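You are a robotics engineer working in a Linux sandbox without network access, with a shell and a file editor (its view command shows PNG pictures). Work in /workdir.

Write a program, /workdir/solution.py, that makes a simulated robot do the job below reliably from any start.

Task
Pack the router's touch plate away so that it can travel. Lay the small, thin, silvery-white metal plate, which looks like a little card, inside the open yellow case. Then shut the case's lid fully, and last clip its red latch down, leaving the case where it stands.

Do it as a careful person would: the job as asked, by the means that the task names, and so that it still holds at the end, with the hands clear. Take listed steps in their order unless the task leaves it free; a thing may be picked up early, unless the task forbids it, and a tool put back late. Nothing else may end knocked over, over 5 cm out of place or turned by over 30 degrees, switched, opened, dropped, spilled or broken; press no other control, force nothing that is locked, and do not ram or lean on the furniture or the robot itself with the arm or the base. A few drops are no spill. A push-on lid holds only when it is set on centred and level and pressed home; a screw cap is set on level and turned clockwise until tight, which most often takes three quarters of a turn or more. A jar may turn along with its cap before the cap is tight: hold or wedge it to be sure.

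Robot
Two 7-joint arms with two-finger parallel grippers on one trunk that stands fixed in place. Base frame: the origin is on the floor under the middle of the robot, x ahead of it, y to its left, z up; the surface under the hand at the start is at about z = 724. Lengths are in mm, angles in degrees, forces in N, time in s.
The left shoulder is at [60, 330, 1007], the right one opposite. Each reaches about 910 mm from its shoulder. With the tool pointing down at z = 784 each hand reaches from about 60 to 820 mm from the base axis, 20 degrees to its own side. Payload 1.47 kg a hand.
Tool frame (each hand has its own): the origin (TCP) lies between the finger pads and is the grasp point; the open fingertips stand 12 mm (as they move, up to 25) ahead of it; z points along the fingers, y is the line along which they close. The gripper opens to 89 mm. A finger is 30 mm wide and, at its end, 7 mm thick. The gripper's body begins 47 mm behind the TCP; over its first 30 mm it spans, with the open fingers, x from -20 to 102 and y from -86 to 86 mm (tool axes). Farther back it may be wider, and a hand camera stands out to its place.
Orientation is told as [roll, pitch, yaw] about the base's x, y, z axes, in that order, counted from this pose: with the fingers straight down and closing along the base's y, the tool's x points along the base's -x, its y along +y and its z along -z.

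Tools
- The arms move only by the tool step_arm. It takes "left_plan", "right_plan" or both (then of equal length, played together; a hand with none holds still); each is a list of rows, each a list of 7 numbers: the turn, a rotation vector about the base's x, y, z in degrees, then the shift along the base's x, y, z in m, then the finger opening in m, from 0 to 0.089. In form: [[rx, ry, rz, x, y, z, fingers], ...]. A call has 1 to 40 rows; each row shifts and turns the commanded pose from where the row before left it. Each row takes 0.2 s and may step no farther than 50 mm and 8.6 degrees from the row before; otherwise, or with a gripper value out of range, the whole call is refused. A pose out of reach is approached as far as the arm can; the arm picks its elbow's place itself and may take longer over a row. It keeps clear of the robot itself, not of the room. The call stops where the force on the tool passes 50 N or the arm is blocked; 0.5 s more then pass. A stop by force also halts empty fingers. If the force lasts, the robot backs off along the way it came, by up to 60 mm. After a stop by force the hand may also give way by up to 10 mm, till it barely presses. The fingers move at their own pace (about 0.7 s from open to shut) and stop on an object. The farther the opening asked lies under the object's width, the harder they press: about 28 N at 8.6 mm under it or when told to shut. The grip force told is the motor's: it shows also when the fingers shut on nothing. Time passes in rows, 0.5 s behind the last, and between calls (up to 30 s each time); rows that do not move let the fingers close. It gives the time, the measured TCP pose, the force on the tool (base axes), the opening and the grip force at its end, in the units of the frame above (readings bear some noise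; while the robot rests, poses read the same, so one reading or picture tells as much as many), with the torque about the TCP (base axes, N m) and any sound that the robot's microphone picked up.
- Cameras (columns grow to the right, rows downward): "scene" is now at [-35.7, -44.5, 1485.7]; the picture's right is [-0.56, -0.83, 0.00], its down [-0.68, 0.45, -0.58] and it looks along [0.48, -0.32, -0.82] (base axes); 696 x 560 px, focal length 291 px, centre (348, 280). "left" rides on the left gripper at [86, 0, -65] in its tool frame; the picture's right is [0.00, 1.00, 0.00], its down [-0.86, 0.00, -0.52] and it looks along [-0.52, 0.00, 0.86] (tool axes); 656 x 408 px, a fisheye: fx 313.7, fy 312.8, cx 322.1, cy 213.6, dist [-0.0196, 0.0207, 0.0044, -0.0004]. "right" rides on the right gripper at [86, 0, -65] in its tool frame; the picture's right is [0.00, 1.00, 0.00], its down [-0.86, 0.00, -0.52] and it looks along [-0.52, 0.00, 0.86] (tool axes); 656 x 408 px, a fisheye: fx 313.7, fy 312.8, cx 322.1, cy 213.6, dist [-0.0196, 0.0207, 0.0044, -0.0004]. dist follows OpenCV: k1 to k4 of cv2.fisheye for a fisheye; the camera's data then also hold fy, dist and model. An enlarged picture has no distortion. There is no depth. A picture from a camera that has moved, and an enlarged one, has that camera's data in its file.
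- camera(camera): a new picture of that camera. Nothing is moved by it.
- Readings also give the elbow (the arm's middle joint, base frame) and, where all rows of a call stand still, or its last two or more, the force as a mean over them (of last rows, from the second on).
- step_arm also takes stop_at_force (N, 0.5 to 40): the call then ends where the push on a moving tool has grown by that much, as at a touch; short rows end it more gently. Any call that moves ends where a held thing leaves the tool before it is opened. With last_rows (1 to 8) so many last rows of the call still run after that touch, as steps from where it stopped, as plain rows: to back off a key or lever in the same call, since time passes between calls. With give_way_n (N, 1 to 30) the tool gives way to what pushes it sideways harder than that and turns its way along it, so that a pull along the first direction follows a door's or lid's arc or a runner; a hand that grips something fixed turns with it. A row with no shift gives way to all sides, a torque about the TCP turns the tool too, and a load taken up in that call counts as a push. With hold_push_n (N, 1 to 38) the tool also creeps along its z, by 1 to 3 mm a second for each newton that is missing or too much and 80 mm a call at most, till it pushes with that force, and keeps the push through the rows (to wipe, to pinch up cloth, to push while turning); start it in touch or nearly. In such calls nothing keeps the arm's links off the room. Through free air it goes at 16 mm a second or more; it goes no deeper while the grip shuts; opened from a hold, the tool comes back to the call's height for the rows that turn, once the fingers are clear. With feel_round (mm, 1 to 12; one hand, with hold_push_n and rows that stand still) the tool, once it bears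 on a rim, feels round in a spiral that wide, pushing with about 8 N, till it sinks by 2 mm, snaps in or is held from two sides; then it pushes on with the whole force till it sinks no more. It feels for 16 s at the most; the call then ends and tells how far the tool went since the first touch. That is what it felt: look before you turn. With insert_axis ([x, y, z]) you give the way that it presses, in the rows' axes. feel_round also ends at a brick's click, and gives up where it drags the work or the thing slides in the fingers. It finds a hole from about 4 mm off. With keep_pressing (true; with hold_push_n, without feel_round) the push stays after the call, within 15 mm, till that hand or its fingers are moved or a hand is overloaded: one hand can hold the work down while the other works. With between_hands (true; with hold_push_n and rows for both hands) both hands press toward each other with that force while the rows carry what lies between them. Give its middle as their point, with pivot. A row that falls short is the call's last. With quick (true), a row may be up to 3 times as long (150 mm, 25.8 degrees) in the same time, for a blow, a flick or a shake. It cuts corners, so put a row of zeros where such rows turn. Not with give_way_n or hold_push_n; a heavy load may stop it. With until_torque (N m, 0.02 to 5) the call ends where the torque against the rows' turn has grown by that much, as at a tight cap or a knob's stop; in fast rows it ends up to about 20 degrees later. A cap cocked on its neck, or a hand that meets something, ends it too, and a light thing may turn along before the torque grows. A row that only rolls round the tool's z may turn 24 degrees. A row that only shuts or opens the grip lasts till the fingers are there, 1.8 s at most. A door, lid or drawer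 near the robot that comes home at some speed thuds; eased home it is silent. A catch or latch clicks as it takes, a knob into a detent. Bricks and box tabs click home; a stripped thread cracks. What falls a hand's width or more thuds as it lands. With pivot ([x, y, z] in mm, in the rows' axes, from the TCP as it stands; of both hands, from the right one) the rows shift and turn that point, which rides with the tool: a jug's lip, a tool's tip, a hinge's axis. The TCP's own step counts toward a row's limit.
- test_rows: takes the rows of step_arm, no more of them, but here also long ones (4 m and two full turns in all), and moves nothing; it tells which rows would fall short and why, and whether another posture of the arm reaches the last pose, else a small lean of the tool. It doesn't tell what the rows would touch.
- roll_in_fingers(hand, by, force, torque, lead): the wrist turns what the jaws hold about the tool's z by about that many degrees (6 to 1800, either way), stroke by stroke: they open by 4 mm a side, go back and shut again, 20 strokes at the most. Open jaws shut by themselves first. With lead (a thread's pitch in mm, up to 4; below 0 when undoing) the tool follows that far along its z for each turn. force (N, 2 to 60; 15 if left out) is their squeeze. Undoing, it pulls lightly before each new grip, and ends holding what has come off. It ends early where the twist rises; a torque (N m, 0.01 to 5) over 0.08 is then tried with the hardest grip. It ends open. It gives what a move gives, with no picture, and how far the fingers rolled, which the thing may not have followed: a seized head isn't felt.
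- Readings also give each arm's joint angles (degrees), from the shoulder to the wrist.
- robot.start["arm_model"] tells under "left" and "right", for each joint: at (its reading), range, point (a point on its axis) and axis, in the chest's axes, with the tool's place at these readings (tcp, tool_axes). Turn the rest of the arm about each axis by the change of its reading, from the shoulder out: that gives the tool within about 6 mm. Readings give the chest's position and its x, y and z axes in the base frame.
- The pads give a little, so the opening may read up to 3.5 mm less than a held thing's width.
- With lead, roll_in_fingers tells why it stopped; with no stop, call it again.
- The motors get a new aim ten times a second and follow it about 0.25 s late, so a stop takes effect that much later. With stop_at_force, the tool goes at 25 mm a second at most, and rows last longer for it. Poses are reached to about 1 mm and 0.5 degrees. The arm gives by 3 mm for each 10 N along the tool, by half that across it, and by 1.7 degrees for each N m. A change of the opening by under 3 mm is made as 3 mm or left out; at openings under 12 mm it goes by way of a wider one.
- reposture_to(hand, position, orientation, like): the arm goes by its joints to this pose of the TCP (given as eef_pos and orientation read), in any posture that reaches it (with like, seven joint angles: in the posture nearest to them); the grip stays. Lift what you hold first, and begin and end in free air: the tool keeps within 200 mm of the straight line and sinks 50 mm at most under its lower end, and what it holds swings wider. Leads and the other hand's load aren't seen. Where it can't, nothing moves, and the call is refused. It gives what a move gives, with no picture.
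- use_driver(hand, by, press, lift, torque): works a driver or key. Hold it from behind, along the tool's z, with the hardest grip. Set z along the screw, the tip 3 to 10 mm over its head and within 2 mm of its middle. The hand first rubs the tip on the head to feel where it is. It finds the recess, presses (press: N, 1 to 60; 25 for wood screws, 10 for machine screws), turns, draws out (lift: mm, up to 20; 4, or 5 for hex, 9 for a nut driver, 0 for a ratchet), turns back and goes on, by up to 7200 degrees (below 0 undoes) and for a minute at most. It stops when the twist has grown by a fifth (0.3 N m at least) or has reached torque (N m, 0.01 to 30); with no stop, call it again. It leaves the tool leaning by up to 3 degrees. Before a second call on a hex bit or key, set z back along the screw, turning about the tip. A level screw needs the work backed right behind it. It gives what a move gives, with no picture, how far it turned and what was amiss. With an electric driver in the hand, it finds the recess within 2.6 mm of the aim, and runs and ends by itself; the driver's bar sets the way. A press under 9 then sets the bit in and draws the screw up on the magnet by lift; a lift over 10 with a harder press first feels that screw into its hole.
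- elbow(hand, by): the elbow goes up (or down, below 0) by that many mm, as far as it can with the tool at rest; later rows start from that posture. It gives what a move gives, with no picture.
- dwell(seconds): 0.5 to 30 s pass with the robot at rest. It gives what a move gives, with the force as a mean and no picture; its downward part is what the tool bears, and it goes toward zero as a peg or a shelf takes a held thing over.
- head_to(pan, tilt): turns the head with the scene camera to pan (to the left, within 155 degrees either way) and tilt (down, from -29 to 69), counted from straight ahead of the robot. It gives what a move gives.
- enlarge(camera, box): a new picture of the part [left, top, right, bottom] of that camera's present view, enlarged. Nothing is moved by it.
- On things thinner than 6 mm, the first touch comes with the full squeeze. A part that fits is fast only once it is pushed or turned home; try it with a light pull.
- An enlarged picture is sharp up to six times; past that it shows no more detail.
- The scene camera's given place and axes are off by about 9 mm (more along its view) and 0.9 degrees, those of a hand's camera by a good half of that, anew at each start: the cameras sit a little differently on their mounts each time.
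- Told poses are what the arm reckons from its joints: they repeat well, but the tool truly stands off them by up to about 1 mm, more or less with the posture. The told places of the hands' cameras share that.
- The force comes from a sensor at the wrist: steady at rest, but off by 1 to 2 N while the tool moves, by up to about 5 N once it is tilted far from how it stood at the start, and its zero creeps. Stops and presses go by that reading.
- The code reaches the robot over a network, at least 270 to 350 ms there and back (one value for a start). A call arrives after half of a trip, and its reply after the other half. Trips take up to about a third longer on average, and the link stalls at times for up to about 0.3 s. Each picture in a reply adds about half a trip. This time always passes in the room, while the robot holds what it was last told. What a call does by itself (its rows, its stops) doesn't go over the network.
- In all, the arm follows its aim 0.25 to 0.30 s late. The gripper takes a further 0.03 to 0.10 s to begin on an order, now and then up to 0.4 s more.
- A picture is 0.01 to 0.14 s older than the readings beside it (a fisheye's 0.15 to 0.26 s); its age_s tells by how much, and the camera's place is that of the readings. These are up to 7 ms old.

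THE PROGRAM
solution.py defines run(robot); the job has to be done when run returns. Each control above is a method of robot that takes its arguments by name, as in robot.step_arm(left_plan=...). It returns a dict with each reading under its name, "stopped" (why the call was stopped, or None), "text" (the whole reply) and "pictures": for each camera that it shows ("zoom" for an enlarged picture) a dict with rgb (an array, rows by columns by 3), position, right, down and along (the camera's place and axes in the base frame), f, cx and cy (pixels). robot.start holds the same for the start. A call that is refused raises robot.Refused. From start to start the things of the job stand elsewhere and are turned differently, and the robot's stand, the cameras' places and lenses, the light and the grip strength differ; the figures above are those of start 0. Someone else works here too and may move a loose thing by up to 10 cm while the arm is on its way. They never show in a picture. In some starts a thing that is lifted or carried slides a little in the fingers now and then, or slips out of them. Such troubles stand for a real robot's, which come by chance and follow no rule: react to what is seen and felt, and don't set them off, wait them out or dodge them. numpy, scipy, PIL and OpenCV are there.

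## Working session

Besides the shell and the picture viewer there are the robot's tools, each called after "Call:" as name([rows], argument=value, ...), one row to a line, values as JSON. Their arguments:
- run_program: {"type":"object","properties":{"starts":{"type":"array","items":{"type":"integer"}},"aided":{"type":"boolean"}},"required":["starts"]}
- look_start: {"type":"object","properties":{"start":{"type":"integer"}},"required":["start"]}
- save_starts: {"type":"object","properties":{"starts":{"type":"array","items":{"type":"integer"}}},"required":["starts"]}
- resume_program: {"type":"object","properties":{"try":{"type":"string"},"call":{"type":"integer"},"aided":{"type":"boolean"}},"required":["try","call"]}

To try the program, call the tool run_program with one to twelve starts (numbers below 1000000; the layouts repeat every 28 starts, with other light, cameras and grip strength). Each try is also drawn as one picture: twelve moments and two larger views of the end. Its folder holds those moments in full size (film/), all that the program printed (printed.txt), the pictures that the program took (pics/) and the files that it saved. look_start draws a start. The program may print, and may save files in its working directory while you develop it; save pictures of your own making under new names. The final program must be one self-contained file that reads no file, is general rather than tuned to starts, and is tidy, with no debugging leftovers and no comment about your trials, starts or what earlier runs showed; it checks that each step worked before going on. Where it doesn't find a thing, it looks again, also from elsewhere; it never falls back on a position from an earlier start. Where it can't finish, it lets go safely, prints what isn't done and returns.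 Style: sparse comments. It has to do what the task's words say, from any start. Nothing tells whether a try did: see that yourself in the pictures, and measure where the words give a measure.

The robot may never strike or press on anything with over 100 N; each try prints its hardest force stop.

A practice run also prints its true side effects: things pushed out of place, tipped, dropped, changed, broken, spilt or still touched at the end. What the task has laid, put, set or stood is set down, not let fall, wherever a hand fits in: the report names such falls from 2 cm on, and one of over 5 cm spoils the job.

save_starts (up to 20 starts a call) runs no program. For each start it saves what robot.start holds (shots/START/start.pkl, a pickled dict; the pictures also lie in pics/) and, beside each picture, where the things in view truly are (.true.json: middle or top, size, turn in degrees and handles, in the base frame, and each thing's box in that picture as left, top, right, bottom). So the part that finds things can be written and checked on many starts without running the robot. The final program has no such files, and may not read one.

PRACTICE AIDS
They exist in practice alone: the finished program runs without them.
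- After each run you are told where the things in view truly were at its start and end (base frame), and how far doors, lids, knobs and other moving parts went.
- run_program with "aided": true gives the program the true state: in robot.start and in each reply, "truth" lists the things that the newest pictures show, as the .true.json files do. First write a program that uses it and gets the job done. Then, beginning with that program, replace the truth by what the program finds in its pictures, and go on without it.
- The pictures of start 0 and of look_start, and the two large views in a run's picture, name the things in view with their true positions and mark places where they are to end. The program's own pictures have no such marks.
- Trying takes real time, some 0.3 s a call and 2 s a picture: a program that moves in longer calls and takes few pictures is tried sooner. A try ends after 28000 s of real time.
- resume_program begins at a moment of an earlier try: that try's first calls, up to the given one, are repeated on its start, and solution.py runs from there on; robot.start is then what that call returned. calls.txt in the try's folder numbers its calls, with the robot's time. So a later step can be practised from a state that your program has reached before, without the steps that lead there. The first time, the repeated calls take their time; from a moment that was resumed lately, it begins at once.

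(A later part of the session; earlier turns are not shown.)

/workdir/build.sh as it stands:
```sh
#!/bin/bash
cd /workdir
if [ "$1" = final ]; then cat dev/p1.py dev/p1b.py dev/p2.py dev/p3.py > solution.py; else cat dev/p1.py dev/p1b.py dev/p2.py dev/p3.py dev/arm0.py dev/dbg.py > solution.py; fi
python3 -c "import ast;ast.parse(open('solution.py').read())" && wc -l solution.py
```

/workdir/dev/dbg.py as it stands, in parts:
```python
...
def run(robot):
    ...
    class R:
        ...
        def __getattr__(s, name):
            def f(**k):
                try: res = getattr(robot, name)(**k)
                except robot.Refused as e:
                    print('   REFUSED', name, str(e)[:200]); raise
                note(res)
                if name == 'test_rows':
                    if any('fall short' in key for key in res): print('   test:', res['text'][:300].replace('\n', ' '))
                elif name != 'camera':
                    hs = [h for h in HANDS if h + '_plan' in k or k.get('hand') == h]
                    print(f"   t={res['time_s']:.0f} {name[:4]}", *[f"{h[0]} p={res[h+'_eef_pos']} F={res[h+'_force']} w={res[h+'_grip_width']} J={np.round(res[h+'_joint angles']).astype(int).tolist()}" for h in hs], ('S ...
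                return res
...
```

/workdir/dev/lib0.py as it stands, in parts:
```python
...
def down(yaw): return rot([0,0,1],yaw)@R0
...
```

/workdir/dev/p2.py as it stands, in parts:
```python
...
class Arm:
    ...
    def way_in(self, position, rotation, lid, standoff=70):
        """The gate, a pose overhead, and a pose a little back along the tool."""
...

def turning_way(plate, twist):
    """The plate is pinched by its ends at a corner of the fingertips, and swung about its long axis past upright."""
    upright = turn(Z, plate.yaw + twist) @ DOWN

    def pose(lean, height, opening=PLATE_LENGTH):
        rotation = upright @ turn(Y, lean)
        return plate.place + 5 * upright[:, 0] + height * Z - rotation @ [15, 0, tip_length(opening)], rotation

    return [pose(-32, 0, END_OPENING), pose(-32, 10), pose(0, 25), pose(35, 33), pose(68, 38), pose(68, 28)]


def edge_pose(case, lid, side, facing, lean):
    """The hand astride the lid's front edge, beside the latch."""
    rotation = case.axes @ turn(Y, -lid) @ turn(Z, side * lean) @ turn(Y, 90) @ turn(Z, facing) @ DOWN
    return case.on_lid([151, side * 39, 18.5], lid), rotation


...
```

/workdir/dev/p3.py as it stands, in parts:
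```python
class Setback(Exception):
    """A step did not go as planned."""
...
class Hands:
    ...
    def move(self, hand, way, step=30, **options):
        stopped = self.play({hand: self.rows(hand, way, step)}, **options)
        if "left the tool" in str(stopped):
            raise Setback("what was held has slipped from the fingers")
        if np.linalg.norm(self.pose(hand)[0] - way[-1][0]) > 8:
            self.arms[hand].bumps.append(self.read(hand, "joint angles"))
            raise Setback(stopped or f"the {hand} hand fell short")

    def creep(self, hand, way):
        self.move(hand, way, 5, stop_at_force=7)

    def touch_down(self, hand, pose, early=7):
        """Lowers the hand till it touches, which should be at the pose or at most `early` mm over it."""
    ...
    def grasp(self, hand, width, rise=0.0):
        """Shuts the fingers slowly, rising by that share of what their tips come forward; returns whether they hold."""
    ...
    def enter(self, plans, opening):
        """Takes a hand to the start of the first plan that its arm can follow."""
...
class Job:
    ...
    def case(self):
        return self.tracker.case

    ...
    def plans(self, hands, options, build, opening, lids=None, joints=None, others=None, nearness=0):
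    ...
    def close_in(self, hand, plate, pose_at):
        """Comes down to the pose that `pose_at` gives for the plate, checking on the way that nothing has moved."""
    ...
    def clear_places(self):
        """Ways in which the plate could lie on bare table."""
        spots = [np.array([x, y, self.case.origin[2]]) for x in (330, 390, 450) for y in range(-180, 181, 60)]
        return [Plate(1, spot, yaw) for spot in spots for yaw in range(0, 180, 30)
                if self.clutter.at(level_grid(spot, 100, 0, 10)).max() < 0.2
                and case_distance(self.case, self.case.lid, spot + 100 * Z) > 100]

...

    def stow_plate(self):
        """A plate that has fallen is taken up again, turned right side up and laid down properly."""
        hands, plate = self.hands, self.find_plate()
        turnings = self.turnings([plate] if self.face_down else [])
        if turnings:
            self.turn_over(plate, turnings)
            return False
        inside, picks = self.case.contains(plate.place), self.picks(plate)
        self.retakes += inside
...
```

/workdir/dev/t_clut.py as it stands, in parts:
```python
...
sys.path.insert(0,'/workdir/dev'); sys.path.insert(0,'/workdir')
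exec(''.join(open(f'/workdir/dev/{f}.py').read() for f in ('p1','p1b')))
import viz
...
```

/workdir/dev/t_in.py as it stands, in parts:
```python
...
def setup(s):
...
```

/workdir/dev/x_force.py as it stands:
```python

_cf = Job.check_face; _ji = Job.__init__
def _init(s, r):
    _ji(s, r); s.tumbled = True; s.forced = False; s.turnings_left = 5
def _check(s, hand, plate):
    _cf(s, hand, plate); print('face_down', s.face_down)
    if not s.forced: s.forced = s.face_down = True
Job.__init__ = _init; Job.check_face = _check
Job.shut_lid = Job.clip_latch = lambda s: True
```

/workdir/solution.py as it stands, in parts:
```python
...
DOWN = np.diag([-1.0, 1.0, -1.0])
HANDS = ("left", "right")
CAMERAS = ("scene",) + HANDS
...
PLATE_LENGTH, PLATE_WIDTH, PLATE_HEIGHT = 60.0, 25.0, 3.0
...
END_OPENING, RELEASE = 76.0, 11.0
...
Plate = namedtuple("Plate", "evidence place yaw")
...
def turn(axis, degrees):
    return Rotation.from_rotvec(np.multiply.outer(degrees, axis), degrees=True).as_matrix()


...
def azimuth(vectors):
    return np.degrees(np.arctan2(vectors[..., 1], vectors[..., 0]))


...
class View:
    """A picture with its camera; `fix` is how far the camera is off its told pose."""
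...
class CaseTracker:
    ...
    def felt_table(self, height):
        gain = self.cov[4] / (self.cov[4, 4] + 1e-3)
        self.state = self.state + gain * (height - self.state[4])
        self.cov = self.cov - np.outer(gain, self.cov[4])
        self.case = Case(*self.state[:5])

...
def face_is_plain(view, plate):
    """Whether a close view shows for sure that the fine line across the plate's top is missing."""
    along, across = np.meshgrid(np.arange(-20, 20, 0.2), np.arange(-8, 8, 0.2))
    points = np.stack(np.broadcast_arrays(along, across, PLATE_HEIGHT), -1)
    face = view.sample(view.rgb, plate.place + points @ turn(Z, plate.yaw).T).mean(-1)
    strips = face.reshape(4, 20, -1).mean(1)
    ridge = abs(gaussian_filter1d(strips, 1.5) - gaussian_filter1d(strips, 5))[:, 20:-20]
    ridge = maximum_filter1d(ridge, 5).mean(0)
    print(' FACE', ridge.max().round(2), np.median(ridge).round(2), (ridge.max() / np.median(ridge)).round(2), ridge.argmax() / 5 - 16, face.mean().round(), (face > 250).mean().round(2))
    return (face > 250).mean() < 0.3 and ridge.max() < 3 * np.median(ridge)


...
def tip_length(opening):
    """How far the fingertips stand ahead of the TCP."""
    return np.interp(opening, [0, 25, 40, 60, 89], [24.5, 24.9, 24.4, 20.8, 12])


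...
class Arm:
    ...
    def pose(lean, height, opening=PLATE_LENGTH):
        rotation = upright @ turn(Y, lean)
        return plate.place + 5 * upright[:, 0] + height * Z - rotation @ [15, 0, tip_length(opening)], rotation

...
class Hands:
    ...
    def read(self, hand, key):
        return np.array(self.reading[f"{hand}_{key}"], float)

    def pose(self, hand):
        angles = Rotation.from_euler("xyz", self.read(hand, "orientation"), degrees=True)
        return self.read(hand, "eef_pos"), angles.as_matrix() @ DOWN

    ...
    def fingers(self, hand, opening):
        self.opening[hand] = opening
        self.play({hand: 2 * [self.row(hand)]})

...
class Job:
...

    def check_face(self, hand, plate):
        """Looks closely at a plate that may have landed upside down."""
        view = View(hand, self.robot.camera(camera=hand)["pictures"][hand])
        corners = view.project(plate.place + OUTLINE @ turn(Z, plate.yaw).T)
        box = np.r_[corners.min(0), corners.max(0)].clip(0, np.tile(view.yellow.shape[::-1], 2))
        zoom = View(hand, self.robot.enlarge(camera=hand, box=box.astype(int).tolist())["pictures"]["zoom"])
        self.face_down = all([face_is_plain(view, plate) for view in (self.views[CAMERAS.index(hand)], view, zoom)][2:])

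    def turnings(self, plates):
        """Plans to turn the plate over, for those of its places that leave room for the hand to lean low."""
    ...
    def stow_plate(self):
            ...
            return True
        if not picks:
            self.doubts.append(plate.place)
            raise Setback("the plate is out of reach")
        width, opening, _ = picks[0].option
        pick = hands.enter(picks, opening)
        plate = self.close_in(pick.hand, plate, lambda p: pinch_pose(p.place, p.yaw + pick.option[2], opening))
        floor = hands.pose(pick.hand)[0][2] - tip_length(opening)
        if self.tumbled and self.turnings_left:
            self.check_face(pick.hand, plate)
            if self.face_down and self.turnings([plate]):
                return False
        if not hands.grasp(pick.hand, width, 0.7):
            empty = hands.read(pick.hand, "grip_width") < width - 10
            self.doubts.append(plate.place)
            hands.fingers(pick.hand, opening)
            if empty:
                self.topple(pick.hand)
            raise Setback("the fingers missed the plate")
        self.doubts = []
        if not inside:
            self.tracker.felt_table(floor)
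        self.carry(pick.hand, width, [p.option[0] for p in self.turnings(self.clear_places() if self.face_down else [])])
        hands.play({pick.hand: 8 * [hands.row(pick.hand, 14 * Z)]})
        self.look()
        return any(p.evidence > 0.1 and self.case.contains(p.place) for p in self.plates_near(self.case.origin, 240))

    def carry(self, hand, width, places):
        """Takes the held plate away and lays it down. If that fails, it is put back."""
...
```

Call:
run_program(starts=[0,22,1002], aided=true)

```text
start 0: the program crashed; ended at 70 s after 20 calls; force stops 0; side effects: none; picture: runs/027_start0/film.png
truly, at the start (base frame, mm): aluminium touch plate middle [392.0, -34.0, 725.0], turned 38.0 degrees; yellow case top [394.0, -252.0, 728.0], turned 157.0 degrees; tool case lid middle [512.0, -302.0, 853.0], turned to 105.0 degrees (shut 0.0, open 105.0); red case latch middle [519.0, -304.0, 956.0], turned to 80.0 degrees (shut 0.0, open 80.0); blast gate middle [447.0, -760.0, 1152.0], slid to 0.0 (shut 0.0, open 68.0); control box plug middle [600.0, 0.0, 774.0], turned 180.0 degrees; orange-ringed surfacing router bit middle [495.0, 110.0, 755.0], turned 180.0 degrees; yellow tool case middle [391.0, -251.0, 755.0], turned 157.0 degrees; green-ringed dovetail router bit middle [495.0, 140.0, 757.0], turned 180.0 degrees; stick battery middle [565.0, 115.0, 770.0], turned -90.0 degrees
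truly, at the end (base frame, mm): aluminium touch plate middle [392.0, -34.0, 725.0], turned 38.0 degrees; yellow case top [394.0, -252.0, 728.0], turned 157.0 degrees; tool case lid middle [512.0, -302.0, 853.0], turned to 105.0 degrees (shut 0.0, open 105.0); red case latch middle [519.0, -304.0, 956.0], turned to 80.0 degrees (shut 0.0, open 80.0); green-ringed dovetail router bit middle [495.0, 140.0, 757.0], turned 180.0 degrees; control box plug middle [600.0, 0.0, 774.0], turned 180.0 degrees; yellow tool case middle [391.0, -251.0, 755.0], turned 157.0 degrees; beech bit block middle [495.0, 170.0, 739.0], turned 180.0 degrees; stick battery middle [565.0, 115.0, 770.0], turned -90.0 degrees; yellow-ringed vee router bit middle [495.0, 200.0, 759.0], turned 180.0 degrees; control box cord middle [576.0, 156.0, 740.0]; red-ringed straight router bit middle [495.0, 230.0, 761.0], turned 180.0 degrees; router plug middle [686.0, 0.0, 774.0], turned 180.0 degrees; program dial middle [536.0, 324.0, 788.0], turned to 0.0 degrees (shut 0.0, open 180.0); oil brush middle [790.0, -175.0, 732.0], turned -90.0 degrees; Reset button middle [520.0, 372.0, 782.0], slid to -0.0 (shut 0.0, open 3.0)
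truly, parts that move: tool case lid turns from 0 (shut) to 105 (open) degrees: 105 at the start, 105 to 105 on the way, 105 at the end; red case latch turns from 0 (shut) to 80 (open) degrees: 80 at the start, 80 to 80 on the way, 80 at the end; blast gate slides from 0 (shut) to 68 (open) mm: 0 at the start, 0 to 0 on the way, 0 at the end; Y minus button slides from 0 (shut) to 3 (open) mm: -0 at the start, -0 to -0 on the way, -0 at the end; Z minus button slides from 0 (shut) to 3 (open) mm: -0 at the start, -0 to -0 on the way, -0 at the end; Probe button slides from 0 (shut) to 3 (open) mm: -0 at the start, -0 to -0 on the way, -0 at the end; Reset button slides from 0 (shut) to 3 (open) mm: -0 at the start, -0 to -0 on the way, -0 at the end; X plus button slides from 0 (shut) to 3 (open) mm: -0 at the start, -0 to -0 on the way, -0 at the end
 J=[46, 13, 1, 120, 0, 47, -95]   
 TOOK left (25.0, 44, 0) J [48, 13, 0, 120, 0, 47, -95]
 LOOK True [ 394.2 -252.9  157.1  105.   722.9] sd [1.1 0.9 0.2 0.5] err [ 0.2 -0.9  0.1  0. ] 4.3s
 PLATES [(1.19, [392.5, -35.4], 40), (0.13, [525.5, 44.4], 92), (0.08, [503.3, -38.4], 0)] ([392.0, -34.0, 725.0], 38.0, 0)
   t=57 step l p=[393.0, -35.5, 791.2] F=[0.1, 0.0, 0.3] w=44.1 J=[46, 20, 1, 123, 0, 37, -92]   
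 LOOK True [ 394.6 -252.9  157.   104.9  722.9] sd [1.  0.9 0.2 0.5] err [ 0.6 -0.9  0.  -0.1] 3.1s
 PLATES [(0.78, [392.5, -35.3], 36), (0.21, [517.0, 42.6], 96), (0.09, [514.0, -36.9], 168)] ([392.0, -34.0, 725.0], 38.0, 0)
   t=65 step l p=[392.5, -35.6, 758.5] F=[0.0, 0.2, 0.1] w=44.1 J=[48, 24, 0, 123, 0, 32, -94]   
   t=66 step l p=[392.4, -35.5, 753.4] F=[0.1, -0.2, 0.2] w=44.1 J=[48, 25, 0, 123, 0, 32, -94]   
   t=69 step l p=[392.2, -35.6, 747.6] F=[0.0, -0.1, 0.2] w=44.1 J=[47, 26, 0, 123, 0, 31, -94] STOP stopped in row the force on the tool changed by as much as w  
Traceback (most recent call last):
  File "solution.py", line 1194, in run
    t = _time.time(); _run(R()); print('real', round(_time.time() - t), 'cpu', round(_time.process_time()))
                      ~~~~^^^^^
  File "solution.py", line 1124, in run
    if not job.attempt(step, tries):
           ~~~~~~~~~~~^^^^^^^^^^^^^
  File "solution.py", line 1100, in attempt
    done = step()
  File "solution.py", line 960, in stow_plate
    self.check_face(pick.hand, plate)
    ~~~~~~~~~~~~~~~^^^^^^^^^^^^^^^^^^
  File "solution.py", line 1201, in _check
    _cf(s, hand, plate); print('face_down', s.face_down)
    ~~~^^^^^^^^^^^^^^^^
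  File "solution.py", line 909, in check_face
    zoom = View(hand, self.robot.enlarge(camera=hand, box=box.astype(int).tolist())["pictures"]["zoom"])
                      ~~~~~~~~~~~~~~~~~~^^^^^^^^^^^^^^^^^^^^^^^^^^^^^^^^^^^^^^^^^^^
  File "solution.py", line 1161, in f
    print(f"   t={res['time_s']:.0f} {name[:4]}", *[f"{h[0]} p={res[h+'_eef_pos']} F={res[h+'_force']} w={res[h+'_grip_width']} J={np.round(res[h+'_joint angles']).astype(int).tolist()}" for h in hs], ('STOP ' + res['stopped'][:14] + ' ' + res['stopped'][30:75]) if res['stopped'] else '', res.get('heard') or '', state())
                  ~~~^^^^^^^^^^
KeyError: 'time_s'

start 22: the program crashed; ended at 69 s after 20 calls; force stops 0; side effects: none; picture: runs/027_start22/film.png
truly, at the start (base frame, mm): aluminium touch plate middle [341.0, 260.0, 725.0], turned -67.0 degrees; yellow case top [300.0, 128.0, 728.0], turned 166.0 degrees; tool case lid middle [425.0, 97.0, 853.0], turned to 105.0 degrees (shut 0.0, open 105.0); red case latch middle [431.0, 96.0, 956.0], turned to 80.0 degrees (shut 0.0, open 80.0); yellow-ringed vee router bit middle [495.0, 250.0, 759.0], turned 180.0 degrees; program dial middle [536.0, 374.0, 788.0], turned to 0.0 degrees (shut 0.0, open 180.0); red-ringed straight router bit middle [495.0, 280.0, 761.0], turned 180.0 degrees; blue-ringed ball router bit middle [495.0, 220.0, 760.0], turned 180.0 degrees; Reset button middle [520.0, 422.0, 782.0], slid to -0.0 (shut 0.0, open 3.0); control box plug middle [600.0, 50.0, 774.0], turned -180.0 degrees
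truly, at the end (base frame, mm): aluminium touch plate middle [345.0, 343.0, 725.0], turned -64.0 degrees; yellow case top [300.0, 128.0, 728.0], turned 166.0 degrees; tool case lid middle [425.0, 97.0, 853.0], turned to 105.0 degrees (shut 0.0, open 105.0); red case latch middle [431.0, 96.0, 956.0], turned to 80.0 degrees (shut 0.0, open 80.0); yellow tool case middle [297.0, 129.0, 755.0], turned 166.0 degrees; yellow-ringed vee router bit middle [495.0, 250.0, 759.0], turned 180.0 degrees; red-ringed straight router bit middle [495.0, 280.0, 761.0], turned 180.0 degrees; beech bit block middle [495.0, 220.0, 739.0], turned -180.0 degrees; blue-ringed ball router bit middle [495.0, 220.0, 760.0], turned 180.0 degrees; green-ringed dovetail router bit middle [495.0, 190.0, 757.0], turned 180.0 degrees; orange-ringed surfacing router bit middle [495.0, 160.0, 755.0], turned 180.0 degrees; program dial middle [536.0, 374.0, 788.0], turned to 0.0 degrees (shut 0.0, open 180.0); control box cord middle [576.0, 206.0, 740.0]; Reset button middle [520.0, 422.0, 782.0], slid to -0.0 (shut 0.0, open 3.0); stick battery middle [565.0, 165.0, 770.0], turned -90.0 degrees; Hold button middle [548.0, 422.0, 782.0], slid to -0.0 (shut 0.0, open 3.0)
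truly, parts that move: tool case lid turns from 0 (shut) to 105 (open) degrees: 105 at the start, 105 to 105 on the way, 105 at the end; red case latch turns from 0 (shut) to 80 (open) degrees: 80 at the start, 80 to 80 on the way, 80 at the end; program dial turns from 0 (shut) to 180 (open) degrees: 0 at the start, 0 to 0 on the way, 0 at the end; Reset button slides from 0 (shut) to 3 (open) mm: -0 at the start, -0 to -0 on the way, -0 at the end; Z minus button slides from 0 (shut) to 3 (open) mm: -0 at the start, -0 to -0 on the way, -0 at the end; Probe button slides from 0 (shut) to 3 (open) mm: -0 at the start, -0 to -0 on the way, -0 at the end; Y minus button slides from 0 (shut) to 3 (open) mm: -0 at the start, -0 to -0 on the way, -0 at the end; Park button slides from 0 (shut) to 3 (open) mm: -0 at the start, -0 to -0 on the way, -0 at the end
LOOK True [298.2 128.6 166.2 105.6 724.1] sd [0.8 1.  0.2 0.4] err [-1.8  0.6  0.2  0.6] 3.9s
 PLATES [(0.65, [339.4, 259.0], 112), (0.09, [463.9, 380.5], 92), (0.07, [220.5, 153.8], 89)] ([341.0, 260.0, 725.0], -67.0, 0)
   t=56 step r p=[340.0, 259.3, 793.0] F=[0.2, 0.1, 0.0] w=44.4 J=[63, 47, 3, 78, -2, 55, -47]   
 LOOK True [297.9 128.6 166.2 105.7 724.1] sd [0.8 1.  0.2 0.5] err [-2.1  0.6  0.2  0.7] 3.0s
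 PLATES [(0.2, [337.9, 259.1], 112), (0.08, [462.3, 379.0], 96), (0.05, [220.9, 154.0], 88)] ([341.0, 260.0, 725.0], -67.0, 0)
   t=64 step r p=[338.4, 259.2, 759.7] F=[0.3, 0.1, 0.1] w=44.4 J=[64, 50, 1, 78, -1, 52, -47]   | case [300.0, 128.0, 728.0] 166.0 tilt 0 lid 105.0 latch 80.0 plate [345.0, 343.0, 725.0] -64.0 0
   t=65 step r p=[338.5, 259.2, 754.4] F=[0.0, -0.2, 0.4] w=44.4 J=[64, 50, 1, 78, -1, 52, -47]   
   t=68 step r p=[338.7, 259.1, 747.8] F=[0.1, 0.4, 0.2] w=44.4 J=[64, 51, 1, 78, -1, 51, -47] STOP stopped in row  the force on the tool changed by as much as   
Traceback (most recent call last):
  File "solution.py", line 1194, in run
    t = _time.time(); _run(R()); print('real', round(_time.time() - t), 'cpu', round(_time.process_time()))
                      ~~~~^^^^^
  File "solution.py", line 1124, in run
    if not job.attempt(step, tries):
           ~~~~~~~~~~~^^^^^^^^^^^^^
  File "solution.py", line 1100, in attempt
    done = step()
  File "solution.py", line 960, in stow_plate
    self.check_face(pick.hand, plate)
    ~~~~~~~~~~~~~~~^^^^^^^^^^^^^^^^^^
  File "solution.py", line 1201, in _check
    _cf(s, hand, plate); print('face_down', s.face_down)
    ~~~^^^^^^^^^^^^^^^^
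  File "solution.py", line 909, in check_face
    zoom = View(hand, self.robot.enlarge(camera=hand, box=box.astype(int).tolist())["pictures"]["zoom"])
                      ~~~~~~~~~~~~~~~~~~^^^^^^^^^^^^^^^^^^^^^^^^^^^^^^^^^^^^^^^^^^^
  File "solution.py", line 1161, in f
    print(f"   t={res['time_s']:.0f} {name[:4]}", *[f"{h[0]} p={res[h+'_eef_pos']} F={res[h+'_force']} w={res[h+'_grip_width']} J={np.round(res[h+'_joint angles']).astype(int).tolist()}" for h in hs], ('STOP ' + res['stopped'][:14] + ' ' + res['stopped'][30:75]) if res['stopped'] else '', res.get('heard') or '', state())
                  ~~~^^^^^^^^^^
KeyError: 'time_s'

start 1002: the program crashed; ended at 89 s after 28 calls; force stops 0; side effects: none; picture: runs/027_start1002/film.png
truly, at the start (base frame, mm): aluminium touch plate middle [341.0, 260.0, 725.0], turned -67.0 degrees; yellow case top [300.0, 128.0, 728.0], turned 166.0 degrees; tool case lid middle [425.0, 97.0, 853.0], turned to 105.0 degrees (shut 0.0, open 105.0); red case latch middle [431.0, 96.0, 956.0], turned to 80.0 degrees (shut 0.0, open 80.0); yellow-ringed vee router bit middle [495.0, 250.0, 759.0], turned 180.0 degrees; red-ringed straight router bit middle [495.0, 280.0, 761.0], turned 180.0 degrees; program dial middle [536.0, 374.0, 788.0], turned to 0.0 degrees (shut 0.0, open 180.0); blue-ringed ball router bit middle [495.0, 220.0, 760.0], turned 180.0 degrees; green-ringed dovetail router bit middle [495.0, 190.0, 757.0], turned 180.0 degrees; Reset button middle [520.0, 422.0, 782.0], slid to -0.0 (shut 0.0, open 3.0); orange-ringed surfacing router bit middle [495.0, 160.0, 755.0], turned 180.0 degrees; Hold button middle [548.0, 422.0, 782.0], slid to -0.0 (shut 0.0, open 3.0); Probe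 button middle [520.0, 458.0, 782.0], slid to -0.0 (shut 0.0, open 3.0); beech bit block middle [495.0, 220.0, 739.0], turned 180.0 degrees; yellow tool case middle [297.0, 129.0, 755.0], turned 166.0 degrees; emergency stop middle [616.0, 375.0, 800.0], slid to 0.0 (shut 0.0, open 8.0)
truly, at the end (base frame, mm): aluminium touch plate middle [341.0, 260.0, 725.0], turned -67.0 degrees; yellow case top [300.0, 128.0, 728.0], turned 166.0 degrees; tool case lid middle [425.0, 97.0, 853.0], turned to 105.0 degrees (shut 0.0, open 105.0); red case latch middle [431.0, 96.0, 956.0], turned to 80.0 degrees (shut 0.0, open 80.0); yellow tool case middle [297.0, 129.0, 755.0], turned 166.0 degrees; yellow-ringed vee router bit middle [495.0, 250.0, 759.0], turned 180.0 degrees; red-ringed straight router bit middle [495.0, 280.0, 761.0], turned 180.0 degrees; beech bit block middle [495.0, 220.0, 739.0], turned 180.0 degrees; blue-ringed ball router bit middle [495.0, 220.0, 760.0], turned 180.0 degrees; green-ringed dovetail router bit middle [495.0, 190.0, 757.0], turned 180.0 degrees; orange-ringed surfacing router bit middle [495.0, 160.0, 755.0], turned 180.0 degrees; control box cord middle [576.0, 206.0, 740.0]; Reset button middle [520.0, 422.0, 782.0], slid to -0.0 (shut 0.0, open 3.0); stick battery middle [565.0, 165.0, 770.0], turned -90.0 degrees; Hold button middle [548.0, 422.0, 782.0], slid to -0.0 (shut 0.0, open 3.0); Probe button middle [520.0, 458.0, 782.0], slid to -0.0 (shut 0.0, open 3.0)
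truly, parts that move: tool case lid turns from 0 (shut) to 105 (open) degrees: 105 at the start, 105 to 105 on the way, 105 at the end; red case latch turns from 0 (shut) to 80 (open) degrees: 80 at the start, 80 to 80 on the way, 80 at the end; program dial turns from 0 (shut) to 180 (open) degrees: 0 at the start, 0 to 0 on the way, 0 at the end; Reset button slides from 0 (shut) to 3 (open) mm: -0 at the start, -0 to -0 on the way, -0 at the end; Hold button slides from 0 (shut) to 3 (open) mm: -0 at the start, -0 to -0 on the way, -0 at the end; Probe button slides from 0 (shut) to 3 (open) mm: -0 at the start, -0 to -0 on the way, -0 at the end; emergency stop slides from 0 (shut) to 8 (open) mm: 0 at the start, 0 to 0 on the way, 0 at the end; Z minus button slides from 0 (shut) to 3 (open) mm: -0 at the start, -0 to -0 on the way, -0 at the end
J=[63, 42, 2, 74, -1, 63, -47]   
 TOOK right (25.0, 44, 180) J [64, 42, 0, 74, 0, 64, -48]
 LOOK True [299.7 127.5 166.  105.2 724.9] sd [0.5 0.5 0.2 0.3] err [-0.3 -0.5  0.   0.2] 3.4s
 PLATES [(0.64, [342.1, 258.0], 112), (0.07, [221.0, 152.5], 86), (0.04, [463.5, 205.5], 104)] ([341.0, 260.0, 725.0], -67.0, 0)
   t=76 step r p=[340.6, 256.8, 792.7] F=[0.0, -0.2, 0.3] w=43.6 J=[63, 46, 2, 78, -2, 55, -46]   
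 LOOK True [299.7 127.4 166.1 105.2 724.9] sd [0.5 0.5 0.2 0.4] err [-0.3 -0.6  0.1  0.2] 3.0s
 PLATES [(0.1, [342.1, 259.5], 112), (0.06, [432.1, 157.5], 104), (0.06, [460.6, 226.5], 100)] ([341.0, 260.0, 725.0], -67.0, 0)
   t=84 step r p=[342.6, 259.1, 760.5] F=[0.0, -0.2, 0.3] w=43.6 J=[62, 50, 2, 78, -2, 52, -47]   
   t=86 step r p=[342.1, 259.1, 755.4] F=[0.4, 0.1, 0.6] w=43.6 J=[63, 50, 2, 78, -2, 52, -46]   
   t=88 step r p=[342.3, 258.8, 748.0] F=[0.0, -0.2, 0.9] w=43.6 J=[63, 51, 2, 78, -2, 51, -46] STOP stopped in row : the force on the tool changed by as much as  
Traceback (most recent call last):
  File "solution.py", line 1194, in run
    t = _time.time(); _run(R()); print('real', round(_time.time() - t), 'cpu', round(_time.process_time()))
                      ~~~~^^^^^
  File "solution.py", line 1124, in run
    if not job.attempt(step, tries):
           ~~~~~~~~~~~^^^^^^^^^^^^^
  File "solution.py", line 1100, in attempt
    done = step()
  File "solution.py", line 960, in stow_plate
    self.check_face(pick.hand, plate)
    ~~~~~~~~~~~~~~~^^^^^^^^^^^^^^^^^^
  File "solution.py", line 1201, in _check
    _cf(s, hand, plate); print('face_down', s.face_down)
    ~~~^^^^^^^^^^^^^^^^
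  File "solution.py", line 909, in check_face
    zoom = View(hand, self.robot.enlarge(camera=hand, box=box.astype(int).tolist())["pictures"]["zoom"])
                      ~~~~~~~~~~~~~~~~~~^^^^^^^^^^^^^^^^^^^^^^^^^^^^^^^^^^^^^^^^^^^
  File "solution.py", line 1161, in f
    print(f"   t={res['time_s']:.0f} {name[:4]}", *[f"{h[0]} p={res[h+'_eef_pos']} F={res[h+'_force']} w={res[h+'_grip_width']} J={np.round(res[h+'_joint angles']).astype(int).tolist()}" for h in hs], ('STOP ' + res['stopped'][:14] + ' ' + res['stopped'][30:75]) if res['stopped'] else '', res.get('heard') or '', state())
                  ~~~^^^^^^^^^^
KeyError: 'time_s'
```

```bash
cd /workdir; sed -i "s/elif name != 'camera':/elif name not in ('camera', 'enlarge'):/" dev/dbg.py; python3 - <<'E'
def sub(f, pairs):
    p=f'dev/{f}.py'; s=open(p).read()
    for a,b in pairs:
        assert s.count(a)==1,(f,a,s.count(a)); s=s.replace(a,b)
    open(p,'w').write(s)
sub('p3',[('''        if self.tumbled and self.turnings_left:
            self.check_face(pick.hand, plate)
            if self.face_down and self.turnings([plate]):
                return False
''',''),
('''            self.tracker.felt_table(floor)
''','''            self.tracker.felt_table(floor)
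        if self.tumbled and self.turnings_left:
            self.check_face(pick.hand, width)
        if self.face_down and self.turnings([plate]):
            hands.fingers(pick.hand, opening)
            return False
'''),
('''    def check_face(self, hand, plate):
        """Looks closely at a plate that may have landed upside down."""
''','''    def check_face(self, hand, width):
        """Looks closely at the held plate, which may have landed upside down."""
        position, rotation = self.hands.pose(hand)
        plate = Plate(1, position - tip_length(width) * Z, azimuth(rotation[:, int(width == PLATE_LENGTH)]))
'''),
('''(self.views[CAMERAS.index(hand)], view, zoom)][2:])''','''(view, zoom)][1:])''')])
E
./build.sh; cat dev/x_force.py >> solution.py; python3 -c "import solution"
```

```text
1198 solution.py
```

Call:
run_program(starts=[0,1002], aided=true)

```text
start 0: the program ran to its end; ended at 426 s after 148 calls; force stops 0; side effects: none; picture: runs/028_start0/film.png
truly, at the start (base frame, mm): aluminium touch plate middle [392.0, -34.0, 725.0], turned 38.0 degrees; yellow case top [394.0, -252.0, 728.0], turned 157.0 degrees; tool case lid middle [512.0, -302.0, 853.0], turned to 105.0 degrees (shut 0.0, open 105.0); red case latch middle [519.0, -304.0, 956.0], turned to 80.0 degrees (shut 0.0, open 80.0); blast gate middle [447.0, -760.0, 1152.0], slid to 0.0 (shut 0.0, open 68.0); control box plug middle [600.0, 0.0, 774.0], turned 180.0 degrees; orange-ringed surfacing router bit middle [495.0, 110.0, 755.0], turned 180.0 degrees; yellow tool case middle [391.0, -251.0, 755.0], turned 157.0 degrees; green-ringed dovetail router bit middle [495.0, 140.0, 757.0], turned 180.0 degrees; stick battery middle [565.0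, 115.0, 770.0], turned -90.0 degrees
truly, at the end (base frame, mm): aluminium touch plate middle [390.0, -237.0, 729.0], turned 67.0 degrees; yellow case top [394.0, -252.0, 728.0], turned 157.0 degrees; tool case lid middle [512.0, -302.0, 853.0], turned to 105.0 degrees (shut 0.0, open 105.0); red case latch middle [519.0, -304.0, 956.0], turned to 80.0 degrees (shut 0.0, open 80.0); Y minus button middle [520.0, 515.0, 782.0], slid to -0.0 (shut 0.0, open 3.0); Z minus button middle [520.0, 450.0, 782.0], slid to -0.0 (shut 0.0, open 3.0); Probe button middle [520.0, 408.0, 782.0], slid to -0.0 (shut 0.0, open 3.0); Reset button middle [520.0, 372.0, 782.0], slid to -0.0 (shut 0.0, open 3.0); yellow tool case middle [391.0, -251.0, 755.0], turned 157.0 degrees; X plus button middle [548.0, 486.0, 782.0], slid to -0.0 (shut 0.0, open 3.0); extractor switch middle [288.0, -645.0, 665.0], slid to -0.0 (shut 0.0, open 30.0); X minus button middle [548.0, 544.0, 782.0], slid to -0.0 (shut 0.0, open 3.0); Park button middle [548.0, 408.0, 782.0], slid to -0.0 (shut 0.0, open 3.0)
truly, parts that move: tool case lid turns from 0 (shut) to 105 (open) degrees: 105 at the start, 105 to 105 on the way, 105 at the end; red case latch turns from 0 (shut) to 80 (open) degrees: 80 at the start, 80 to 80 on the way, 80 at the end; blast gate slides from 0 (shut) to 68 (open) mm: 0 at the start, 0 to 0 on the way, 0 at the end; Y minus button slides from 0 (shut) to 3 (open) mm: -0 at the start, -0 to -0 on the way, -0 at the end; Z minus button slides from 0 (shut) to 3 (open) mm: -0 at the start, -0 to -0 on the way, -0 at the end; Probe button slides from 0 (shut) to 3 (open) mm: -0 at the start, -0 to -0 on the way, -0 at the end; Reset button slides from 0 (shut) to 3 (open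) mm: -0 at the start, -0 to -0 on the way, -0 at the end; X plus button slides from 0 (shut) to 3 (open) mm: -0 at the start, -0 to -0 on the way, -0 at the end
 step l p=[390.0, -237.6, 752.9] F=[0.0, -0.2, 0.0] w=36.0 J=[59, 52, 2, 76, -2, 52, 128]   | case [394.0, -252.0, 728.0] 157.0 tilt 0 lid 105.0 latch 80.0 plate [390.0, -237.0, 729.0] 67.0 0
   t=409 step l p=[389.9, -236.6, 864.7] F=[-0.3, -0.2, 0.1] w=36.0 J=[59, 42, 1, 73, -1, 65, 128]   
 LOOK True [ 394.1 -252.8  157.4  104.9  724.2] sd [0.4 0.2 0.1 0.3] err [ 0.1 -0.8  0.4 -0.1] 3.4s
 PLATES [(1.01, [390.4, -238.5], 68), (0.09, [502.1, -327.8], 92), (0.07, [287.6, -227.3], 92)] ([390.0, -237.0, 729.0], 67.0, 0)
   t=416 step l p=[390.0, -236.2, 935.5] F=[0.3, 0.0, 0.2] w=36.0 J=[59, 40, 1, 66, -1, 74, 128]   
   t=421 step l p=[171.0, 140.3, 1073.1] F=[0.0, -0.5, -0.3] w=36.0 J=[58, -51, 1, 139, 0, 92, 126]   
   t=424 repo l p=[215.7, 485.6, 1074.0] F=[0.1, -0.4, -0.1] w=36.0 J=[-45, -51, 0, 139, 0, 92, 75]   
   t=426 step l p=[215.5, 485.6, 1074.2] F=[0.1, -0.4, 0.2] w=88.9 J=[-45, -52, 0, 139, 0, 92, 75]   
Done: plate in the case, lid shut, latch clipped.
real 881 cpu 178

start 1002: the program ran to its end; ended at 126 s after 47 calls; force stops 0; side effects: none; picture: runs/028_start1002/film.png
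truly, at the start (base frame, mm): aluminium touch plate middle [341.0, 260.0, 725.0], turned -67.0 degrees; yellow case top [300.0, 128.0, 728.0], turned 166.0 degrees; tool case lid middle [425.0, 97.0, 853.0], turned to 105.0 degrees (shut 0.0, open 105.0); red case latch middle [431.0, 96.0, 956.0], turned to 80.0 degrees (shut 0.0, open 80.0); yellow-ringed vee router bit middle [495.0, 250.0, 759.0], turned 180.0 degrees; red-ringed straight router bit middle [495.0, 280.0, 761.0], turned 180.0 degrees; program dial middle [536.0, 374.0, 788.0], turned to 0.0 degrees (shut 0.0, open 180.0); blue-ringed ball router bit middle [495.0, 220.0, 760.0], turned 180.0 degrees; green-ringed dovetail router bit middle [495.0, 190.0, 757.0], turned 180.0 degrees; Reset button middle [520.0, 422.0, 782.0], slid to -0.0 (shut 0.0, open 3.0); orange-ringed surfacing router bit middle [495.0, 160.0, 755.0], turned 180.0 degrees; Hold button middle [548.0, 422.0, 782.0], slid to -0.0 (shut 0.0, open 3.0); Probe button middle [520.0, 458.0, 782.0], slid to -0.0 (shut 0.0, open 3.0); beech bit block middle [495.0, 220.0, 739.0], turned 180.0 degrees; yellow tool case middle [297.0, 129.0, 755.0], turned 166.0 degrees; emergency stop middle [616.0, 375.0, 800.0], slid to 0.0 (shut 0.0, open 8.0)
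truly, at the end (base frame, mm): aluminium touch plate middle [293.0, 143.0, 729.0], turned -104.0 degrees; yellow case top [300.0, 128.0, 728.0], turned 166.0 degrees; tool case lid middle [425.0, 97.0, 853.0], turned to 105.0 degrees (shut 0.0, open 105.0); red case latch middle [431.0, 96.0, 956.0], turned to 80.0 degrees (shut 0.0, open 80.0); blast gate middle [447.0, -710.0, 1152.0], slid to 0.0 (shut 0.0, open 68.0); Z minus button middle [520.0, 500.0, 782.0], slid to -0.0 (shut 0.0, open 3.0); Probe button middle [520.0, 458.0, 782.0], slid to -0.0 (shut 0.0, open 3.0); Reset button middle [520.0, 422.0, 782.0], slid to -0.0 (shut 0.0, open 3.0); Y minus button middle [520.0, 565.0, 782.0], slid to -0.0 (shut 0.0, open 3.0); extractor switch middle [288.0, -595.0, 665.0], slid to -0.0 (shut 0.0, open 30.0); Park button middle [548.0, 458.0, 782.0], slid to -0.0 (shut 0.0, open 3.0); program dial middle [536.0, 374.0, 788.0], turned to 0.0 degrees (shut 0.0, open 180.0); X plus button middle [548.0, 536.0, 782.0], slid to -0.0 (shut 0.0, open 3.0); pencil middle [388.0, -266.0, 728.0], turned 180.0 degrees; Hold button middle [548.0, 422.0, 782.0], slid to -0.0 (shut 0.0, open 3.0)
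truly, parts that move: tool case lid turns from 0 (shut) to 105 (open) degrees: 105 at the start, 105 to 105 on the way, 105 at the end; red case latch turns from 0 (shut) to 80 (open) degrees: 80 at the start, 80 to 80 on the way, 80 at the end; program dial turns from 0 (shut) to 180 (open) degrees: 0 at the start, 0 to 0 on the way, 0 at the end; Reset button slides from 0 (shut) to 3 (open) mm: -0 at the start, -0 to -0 on the way, -0 at the end; Hold button slides from 0 (shut) to 3 (open) mm: -0 at the start, -0 to -0 on the way, -0 at the end; Probe button slides from 0 (shut) to 3 (open) mm: -0 at the start, -0 to -0 on the way, -0 at the end; emergency stop slides from 0 (shut) to 8 (open) mm: 0 at the start, 0 to 0 on the way, 0 at the end; Z minus button slides from 0 (shut) to 3 (open) mm: -0 at the start, -0 to -0 on the way, -0 at the end
case [300.0, 128.0, 728.0] 166.0 tilt 0 lid 105.0 latch 80.0 plate [293.0, 143.0, 729.0] -104.0 0
   t=106 step r p=[293.2, 141.9, 753.3] F=[0.2, -0.3, 0.2] w=36.0 J=[67, 30, -3, 116, 3, 35, -14]   
   t=108 step r p=[292.9, 141.6, 865.3] F=[0.1, 0.0, -0.1] w=36.0 J=[66, 17, -3, 113, 1, 50, -13]   
 LOOK True [299.4 127.9 166.2 104.8 724.7] sd [0.4 0.3 0.1 0.3] err [-0.6 -0.1  0.2 -0.2] 3.7s
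 PLATES [(0.66, [292.2, 141.6], 76), (0.08, [402.6, 48.0], 88), (0.02, [218.4, 51.4], 96)] ([293.0, 143.0, 729.0], -104.0, 0)
   t=116 step r p=[292.7, 141.6, 935.6] F=[0.4, -0.1, -0.2] w=36.0 J=[66, 12, -2, 107, 0, 61, -13]   
   t=121 step r p=[157.5, -132.7, 1073.9] F=[0.3, 0.2, 0.4] w=36.0 J=[67, -51, -2, 139, -1, 92, -10]   
   t=124 repo r p=[215.2, -486.0, 1073.8] F=[0.5, -0.5, 0.4] w=36.0 J=[-45, -51, 0, 139, 0, 92, 75]   
   t=126 step r p=[215.3, -486.1, 1073.7] F=[0.1, -0.1, 0.2] w=88.3 J=[-45, -51, 0, 139, 0, 92, 75]   
Done: plate in the case, lid shut, latch clipped.
real 279 cpu 51
```

```bash
cd /workdir; cat > fl.sh <<'E'
#!/bin/bash
cd /workdir; p=${1:-$(ls runs | tail -1 | cut -c1-3)}
for d in $(ls -dv runs/${p}_*); do echo "== $d"; python3 - $d <<'P'
import sys,re
last=None
for l in open(sys.argv[1]+'/printed.txt'):
    m=re.search(r'plate (\[.*\]) (\S+) (\S+)$',l.strip()) if '| case' in l else None
    if m:
        if m[3]!=last: print('  ',re.search(r't=\d+',l)[0],re.search(r'w=\S+',l)[0],m[1],m[2],'tilt',m[3],end=';')
        last=m[3]
    elif re.match(r' FACE|face_down|stow_plate|Not|Stop|The|Trace',l): print(' ',l.strip()[:70],end=';')
    elif l.startswith(' TOOK'): print('\n ',re.sub(r'Plate.*yaw=\S+','TURN',l.split(' J ')[0].strip()),end=';')
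print()
P
done
E
chmod +x fl.sh; ./fl.sh; grep -A14 "TOOK.*Plate" runs/028_start0/printed.txt | cut -c1-75,100-250 | head -18
```

```text
== runs/028_start0
   t=8 w=88.9 [392.0, -34.0, 725.0] 38.0 tilt 0;
  TOOK left (25.0, 44, 0);  stow_plate: the fingers missed the plate;
  TOOK left (25.0, 44, 180);  FACE 5.74 0.33 17.65 -14.4 115.0 0.0;  FACE 8.12 0.39 20.65 -14.6 129.0 0.0;  face_down False;   t=160 w=24.8 [331.0, 120.0, 756.0] -30.0 tilt 1;   t=162 w=24.8 [330.0, 120.0, 733.0] -30.0 tilt 0;
  TOOK left (TURN 270);   t=234 w=59.8 [328.0, 116.0, 757.0] -30.0 tilt 100;   t=240 w=75.9 [332.0, 114.0, 736.0] -30.0 tilt 90;
  TOOK left (25.0, 44, 0);   t=320 w=44.1 [332.0, 115.0, 725.0] -25.0 tilt 0;  stow_plate: the fingers missed the plate;
  TOOK left (25.0, 44, 0);  FACE 11.3 0.35 31.87 -12.6 152.0 0.0;  FACE 20.57 0.51 40.56 -12.8 177.0 0.0;  face_down False;
== runs/028_start1002
   t=8 w=88.8 [341.0, 260.0, 725.0] -67.0 tilt 0;
  TOOK right (25.0, 44, 180);  FACE 6.81 0.35 19.64 -2.8000000000000007 112.0 0.0;  FACE 8.59 0.4 21.66 -3.0 84.0 0.0;  face_down False;
 TOOK left (Plate(evidence=np.float64(0.6875540167093277), place=array([332np.float64(150.23224816283513)), 270) J [60, 4, 3, 137, -31, 62, -37]
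 LOOK True [ 394.3 -252.4  157.1  104.8  724.2] sd [0.6 0.6 0.2 0.4] err [ 
 PLATES [(0.32, [330.8, 120.1], 152), (0.05, [200.3, 238.5], 88), (0.03, [4, 120.0, 725.0], -30.0, 0)
   t=213 step l p=[329.9, 119.5, 790.3] F=[-0.2, 0.1, 0.2] w=75.6 J=[37, 7,  
 LOOK True [ 394.3 -252.4  157.1  104.8  724.2] sd [0.7 0.6 0.2 0.4] err [ 
 PLATES [(0.3, [330.8, 120.1], 148), (0.05, [462.8, 238.6], 92), (0.01, [44 120.0, 725.0], -30.0, 0)
   t=221 step l p=[330.7, 119.0, 757.8] F=[-0.1, 0.0, 0.1] w=75.6 J=[37, 13   
   t=222 step l p=[330.4, 118.9, 752.4] F=[0.2, 0.1, 0.1] w=75.6 J=[37, 14,  
   t=225 step l p=[330.0, 119.4, 746.2] F=[-0.1, -0.1, 0.4] w=75.6 J=[38, 1] STOP stopped in row the force on the tool changed by as much as w  
   t=228 step l p=[329.3, 117.4, 750.0] F=[-0.2, -0.3, 0.1] w=59.8 J=[38, 1]   | case [394.0, -252.0, 728.0] 157.0 tilt 0 lid 105.0 latch 80.0 plate [331.0, 120.0, 726.0] -30.0 0
   t=234 step l p=[340.0, 137.4, 755.6] F=[0.4, 0.2, -0.8] w=59.8 J=[-5, 33  | case [394.0, -252.0, 728.0] 157.0 tilt 0 lid 105.0 latch 80.0 plate [328.0, 116.0, 757.0] -30.0 100
   t=236 step l p=[340.4, 137.0, 753.0] F=[0.4, 0.5, -0.9] w=59.8 J=[-4, 33  | case [394.0, -252.0, 728.0] 157.0 tilt 0 lid 105.0 latch 80.0 plate [328.0, 116.0, 755.0] -30.0 100
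   t=238 step l p=[341.0, 137.6, 746.2] F=[0.3, 0.3, -0.2] w=59.8 J=[-4, 34STOP stopped in row the force on the tool changed by as much as w  | case [394.0, -252.0, 728.0] 157.0 tilt 0 lid 105.0 latch 80.0 plate [329.0, 116.0,
   t=240 step l p=[341.0, 137.6, 746.1] F=[0.3, 0.3, -0.7] w=75.9 J=[-5, 34  | case [394.0, -252.0, 728.0] 157.0 tilt 0 lid 105.0 latch 80.0 plate [332.0, 114.0, 736.0] -30.0 90
   t=241 step l p=[339.9, 138.1, 786.0] F=[-0.1, -0.4, -1.0] w=75.9 J=[-5, ]   
```

```bash
cd /workdir; python3 - <<'E'
def sub(f, pairs):
    p=f'dev/{f}.py'; s=open(p).read()
    for a,b in pairs:
        assert s.count(a)==1,(f,a,s.count(a)); s=s.replace(a,b)
    open(p,'w').write(s)
s=open('dev/p2.py').read()
a=s.index('def turning_way'); b=s.index('def edge_pose')
s=s[:a]+'''def turning_way(plate, twist):
    """Poses that stand the plate on edge, pinched by its ends at a corner of the fingers; then those that tip it on."""
    upright = turn(Z, plate.yaw + twist) @ DOWN

    def pose(lean, ahead, height, opening):
        rotation = upright @ turn(Y, lean)
        return plate.place + ahead * upright[:, 0] + height * Z - rotation @ [15, 0, tip_length(opening)], rotation

    swing = [pose(lean, 6, height, PLATE_LENGTH) for lean, height in ((-32, 10), (0, 25), (35, 33), (68, 38), (68, 27))]
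    sweep = [pose(68, 6, 65, PLATE_LENGTH)] + [pose(0, *place, 0) for place in ((55, 45), (55, 14), (18, 14))]
    return [pose(-32, 6, 0, END_OPENING)] + swing, sweep


'''+s[b:]
open('dev/p2.py','w').write(s)
s=open('dev/p3.py').read()
a=s.index('    def check_face'); b=s.index('    def stow_plate')
s=s[:a]+'''    def check_face(self, hand, plate):
        """A plate that has fallen may lie upside down; the last view from above and one at the fingers have to agree."""
        above = self.views[CAMERAS.index(hand)]
        close = View(hand, self.robot.camera(camera=hand)["pictures"][hand])
        close.fix = above.fix
        held = plate._replace(place=np.r_[self.hands.pose(hand)[0][:2], plate.place[2]])
        self.face_down = all([face_is_plain(above, plate), face_is_plain(close, held)])

    def turnings(self, plates):
        """Plans to turn the plate over, for those of its places that leave room for the hand to lean low."""
        def build(arm, plate, twist):
            swing, sweep = turning_way(plate, twist)
            return arm.way_in(*swing[0], self.case.lid, 110) + swing + sweep

        options = [(plate, twist) for plate in plates for twist in (90, 270)]
        return [plan for plan in self.plans(HANDS, options, build, END_OPENING) if plan.cost < 60] if options else []

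    def turn_over(self, plate, plans):
        hands = self.hands
        self.face_down, self.turnings_left = False, self.turnings_left - 1
        _, hand, (_, twist), *_ = hands.enter(plans, END_OPENING)
        plate = self.close_in(hand, plate, lambda plate: turning_way(plate, twist)[0][0])
        swing, sweep = turning_way(plate, twist)
        self.last_seen = [plate.place]
        try:
            if not hands.grasp(hand, PLATE_LENGTH, 0.9):
                raise Setback("the fingers missed the plate")
            hands.move(hand, swing[1:-1], 20)
            hands.touch_down(hand, swing[-1], 18)
        finally:
            hands.fingers(hand, END_OPENING)
        hands.move(hand, sweep[:2], 20)
        hands.fingers(hand, 0)
        hands.creep(hand, sweep[2:])

'''+s[b:]
s=s.replace('self.check_face(pick.hand, width)','self.check_face(pick.hand, plate)')
open('dev/p3.py','w').write(s)
sub('p1b',[("np.arange(-20, 20, 0.2)","np.arange(-22, 22, 0.2)"),("ridge.argmax() / 5 - 16","round(ridge.argmax() / 5 - 18)")])
E
./build.sh; cat dev/x_force.py >> solution.py; python3 -c "import solution"; cat > dev/t_flip.py <<'E'
import sys
exec(open('/workdir/dev/t_in.py').read().split("if __name__")[0])
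def go(s):
    job=setup(s); t=time.time(); pl=job.clear_places(); p=job.turnings(pl)
    return f'{s}: {len(pl)} {len(p)} '+' '.join(f'{q.cost:.0f}' for q in p[:40:3])+f' {time.time()-t:.0f}s'
print('\n'.join(Pool(7).map(go,range(28))))
E
python3 dev/t_flip.py
```

```text
1199 solution.py
0: 30 8 52 54 58 3s
1: 6 0  2s
2: 0 0  0s
3: 60 38 49 50 51 52 53 53 54 55 55 56 57 58 60 3s
4: 6 0  2s
5: 84 38 50 50 50 50 51 51 53 53 54 54 55 58 59 3s
6: 12 0  1s
7: 42 12 48 52 55 56 3s
8: 24 12 53 53 55 58 1s
9: 72 32 50 51 51 52 52 53 53 54 55 57 59 4s
10: 54 23 51 52 53 53 54 55 58 59 3s
11: 12 5 53 57 1s
12: 12 3 55 1s
13: 42 25 51 52 53 53 54 54 55 56 59 3s
14: 78 23 50 51 52 52 54 54 55 56 4s
15: 12 2 55 1s
16: 36 10 52 55 57 60 3s
17: 18 3 54 2s
18: 12 0  1s
19: 6 1 54 1s
20: 36 10 51 53 54 60 3s
21: 6 0  1s
22: 36 9 49 54 54 2s
23: 36 18 50 51 53 54 54 57 2s
24: 66 25 50 51 51 52 53 53 54 55 57 2s
25: 18 7 52 55 60 1s
26: 30 1 58 1s
27: 18 8 53 54 55 1s
```

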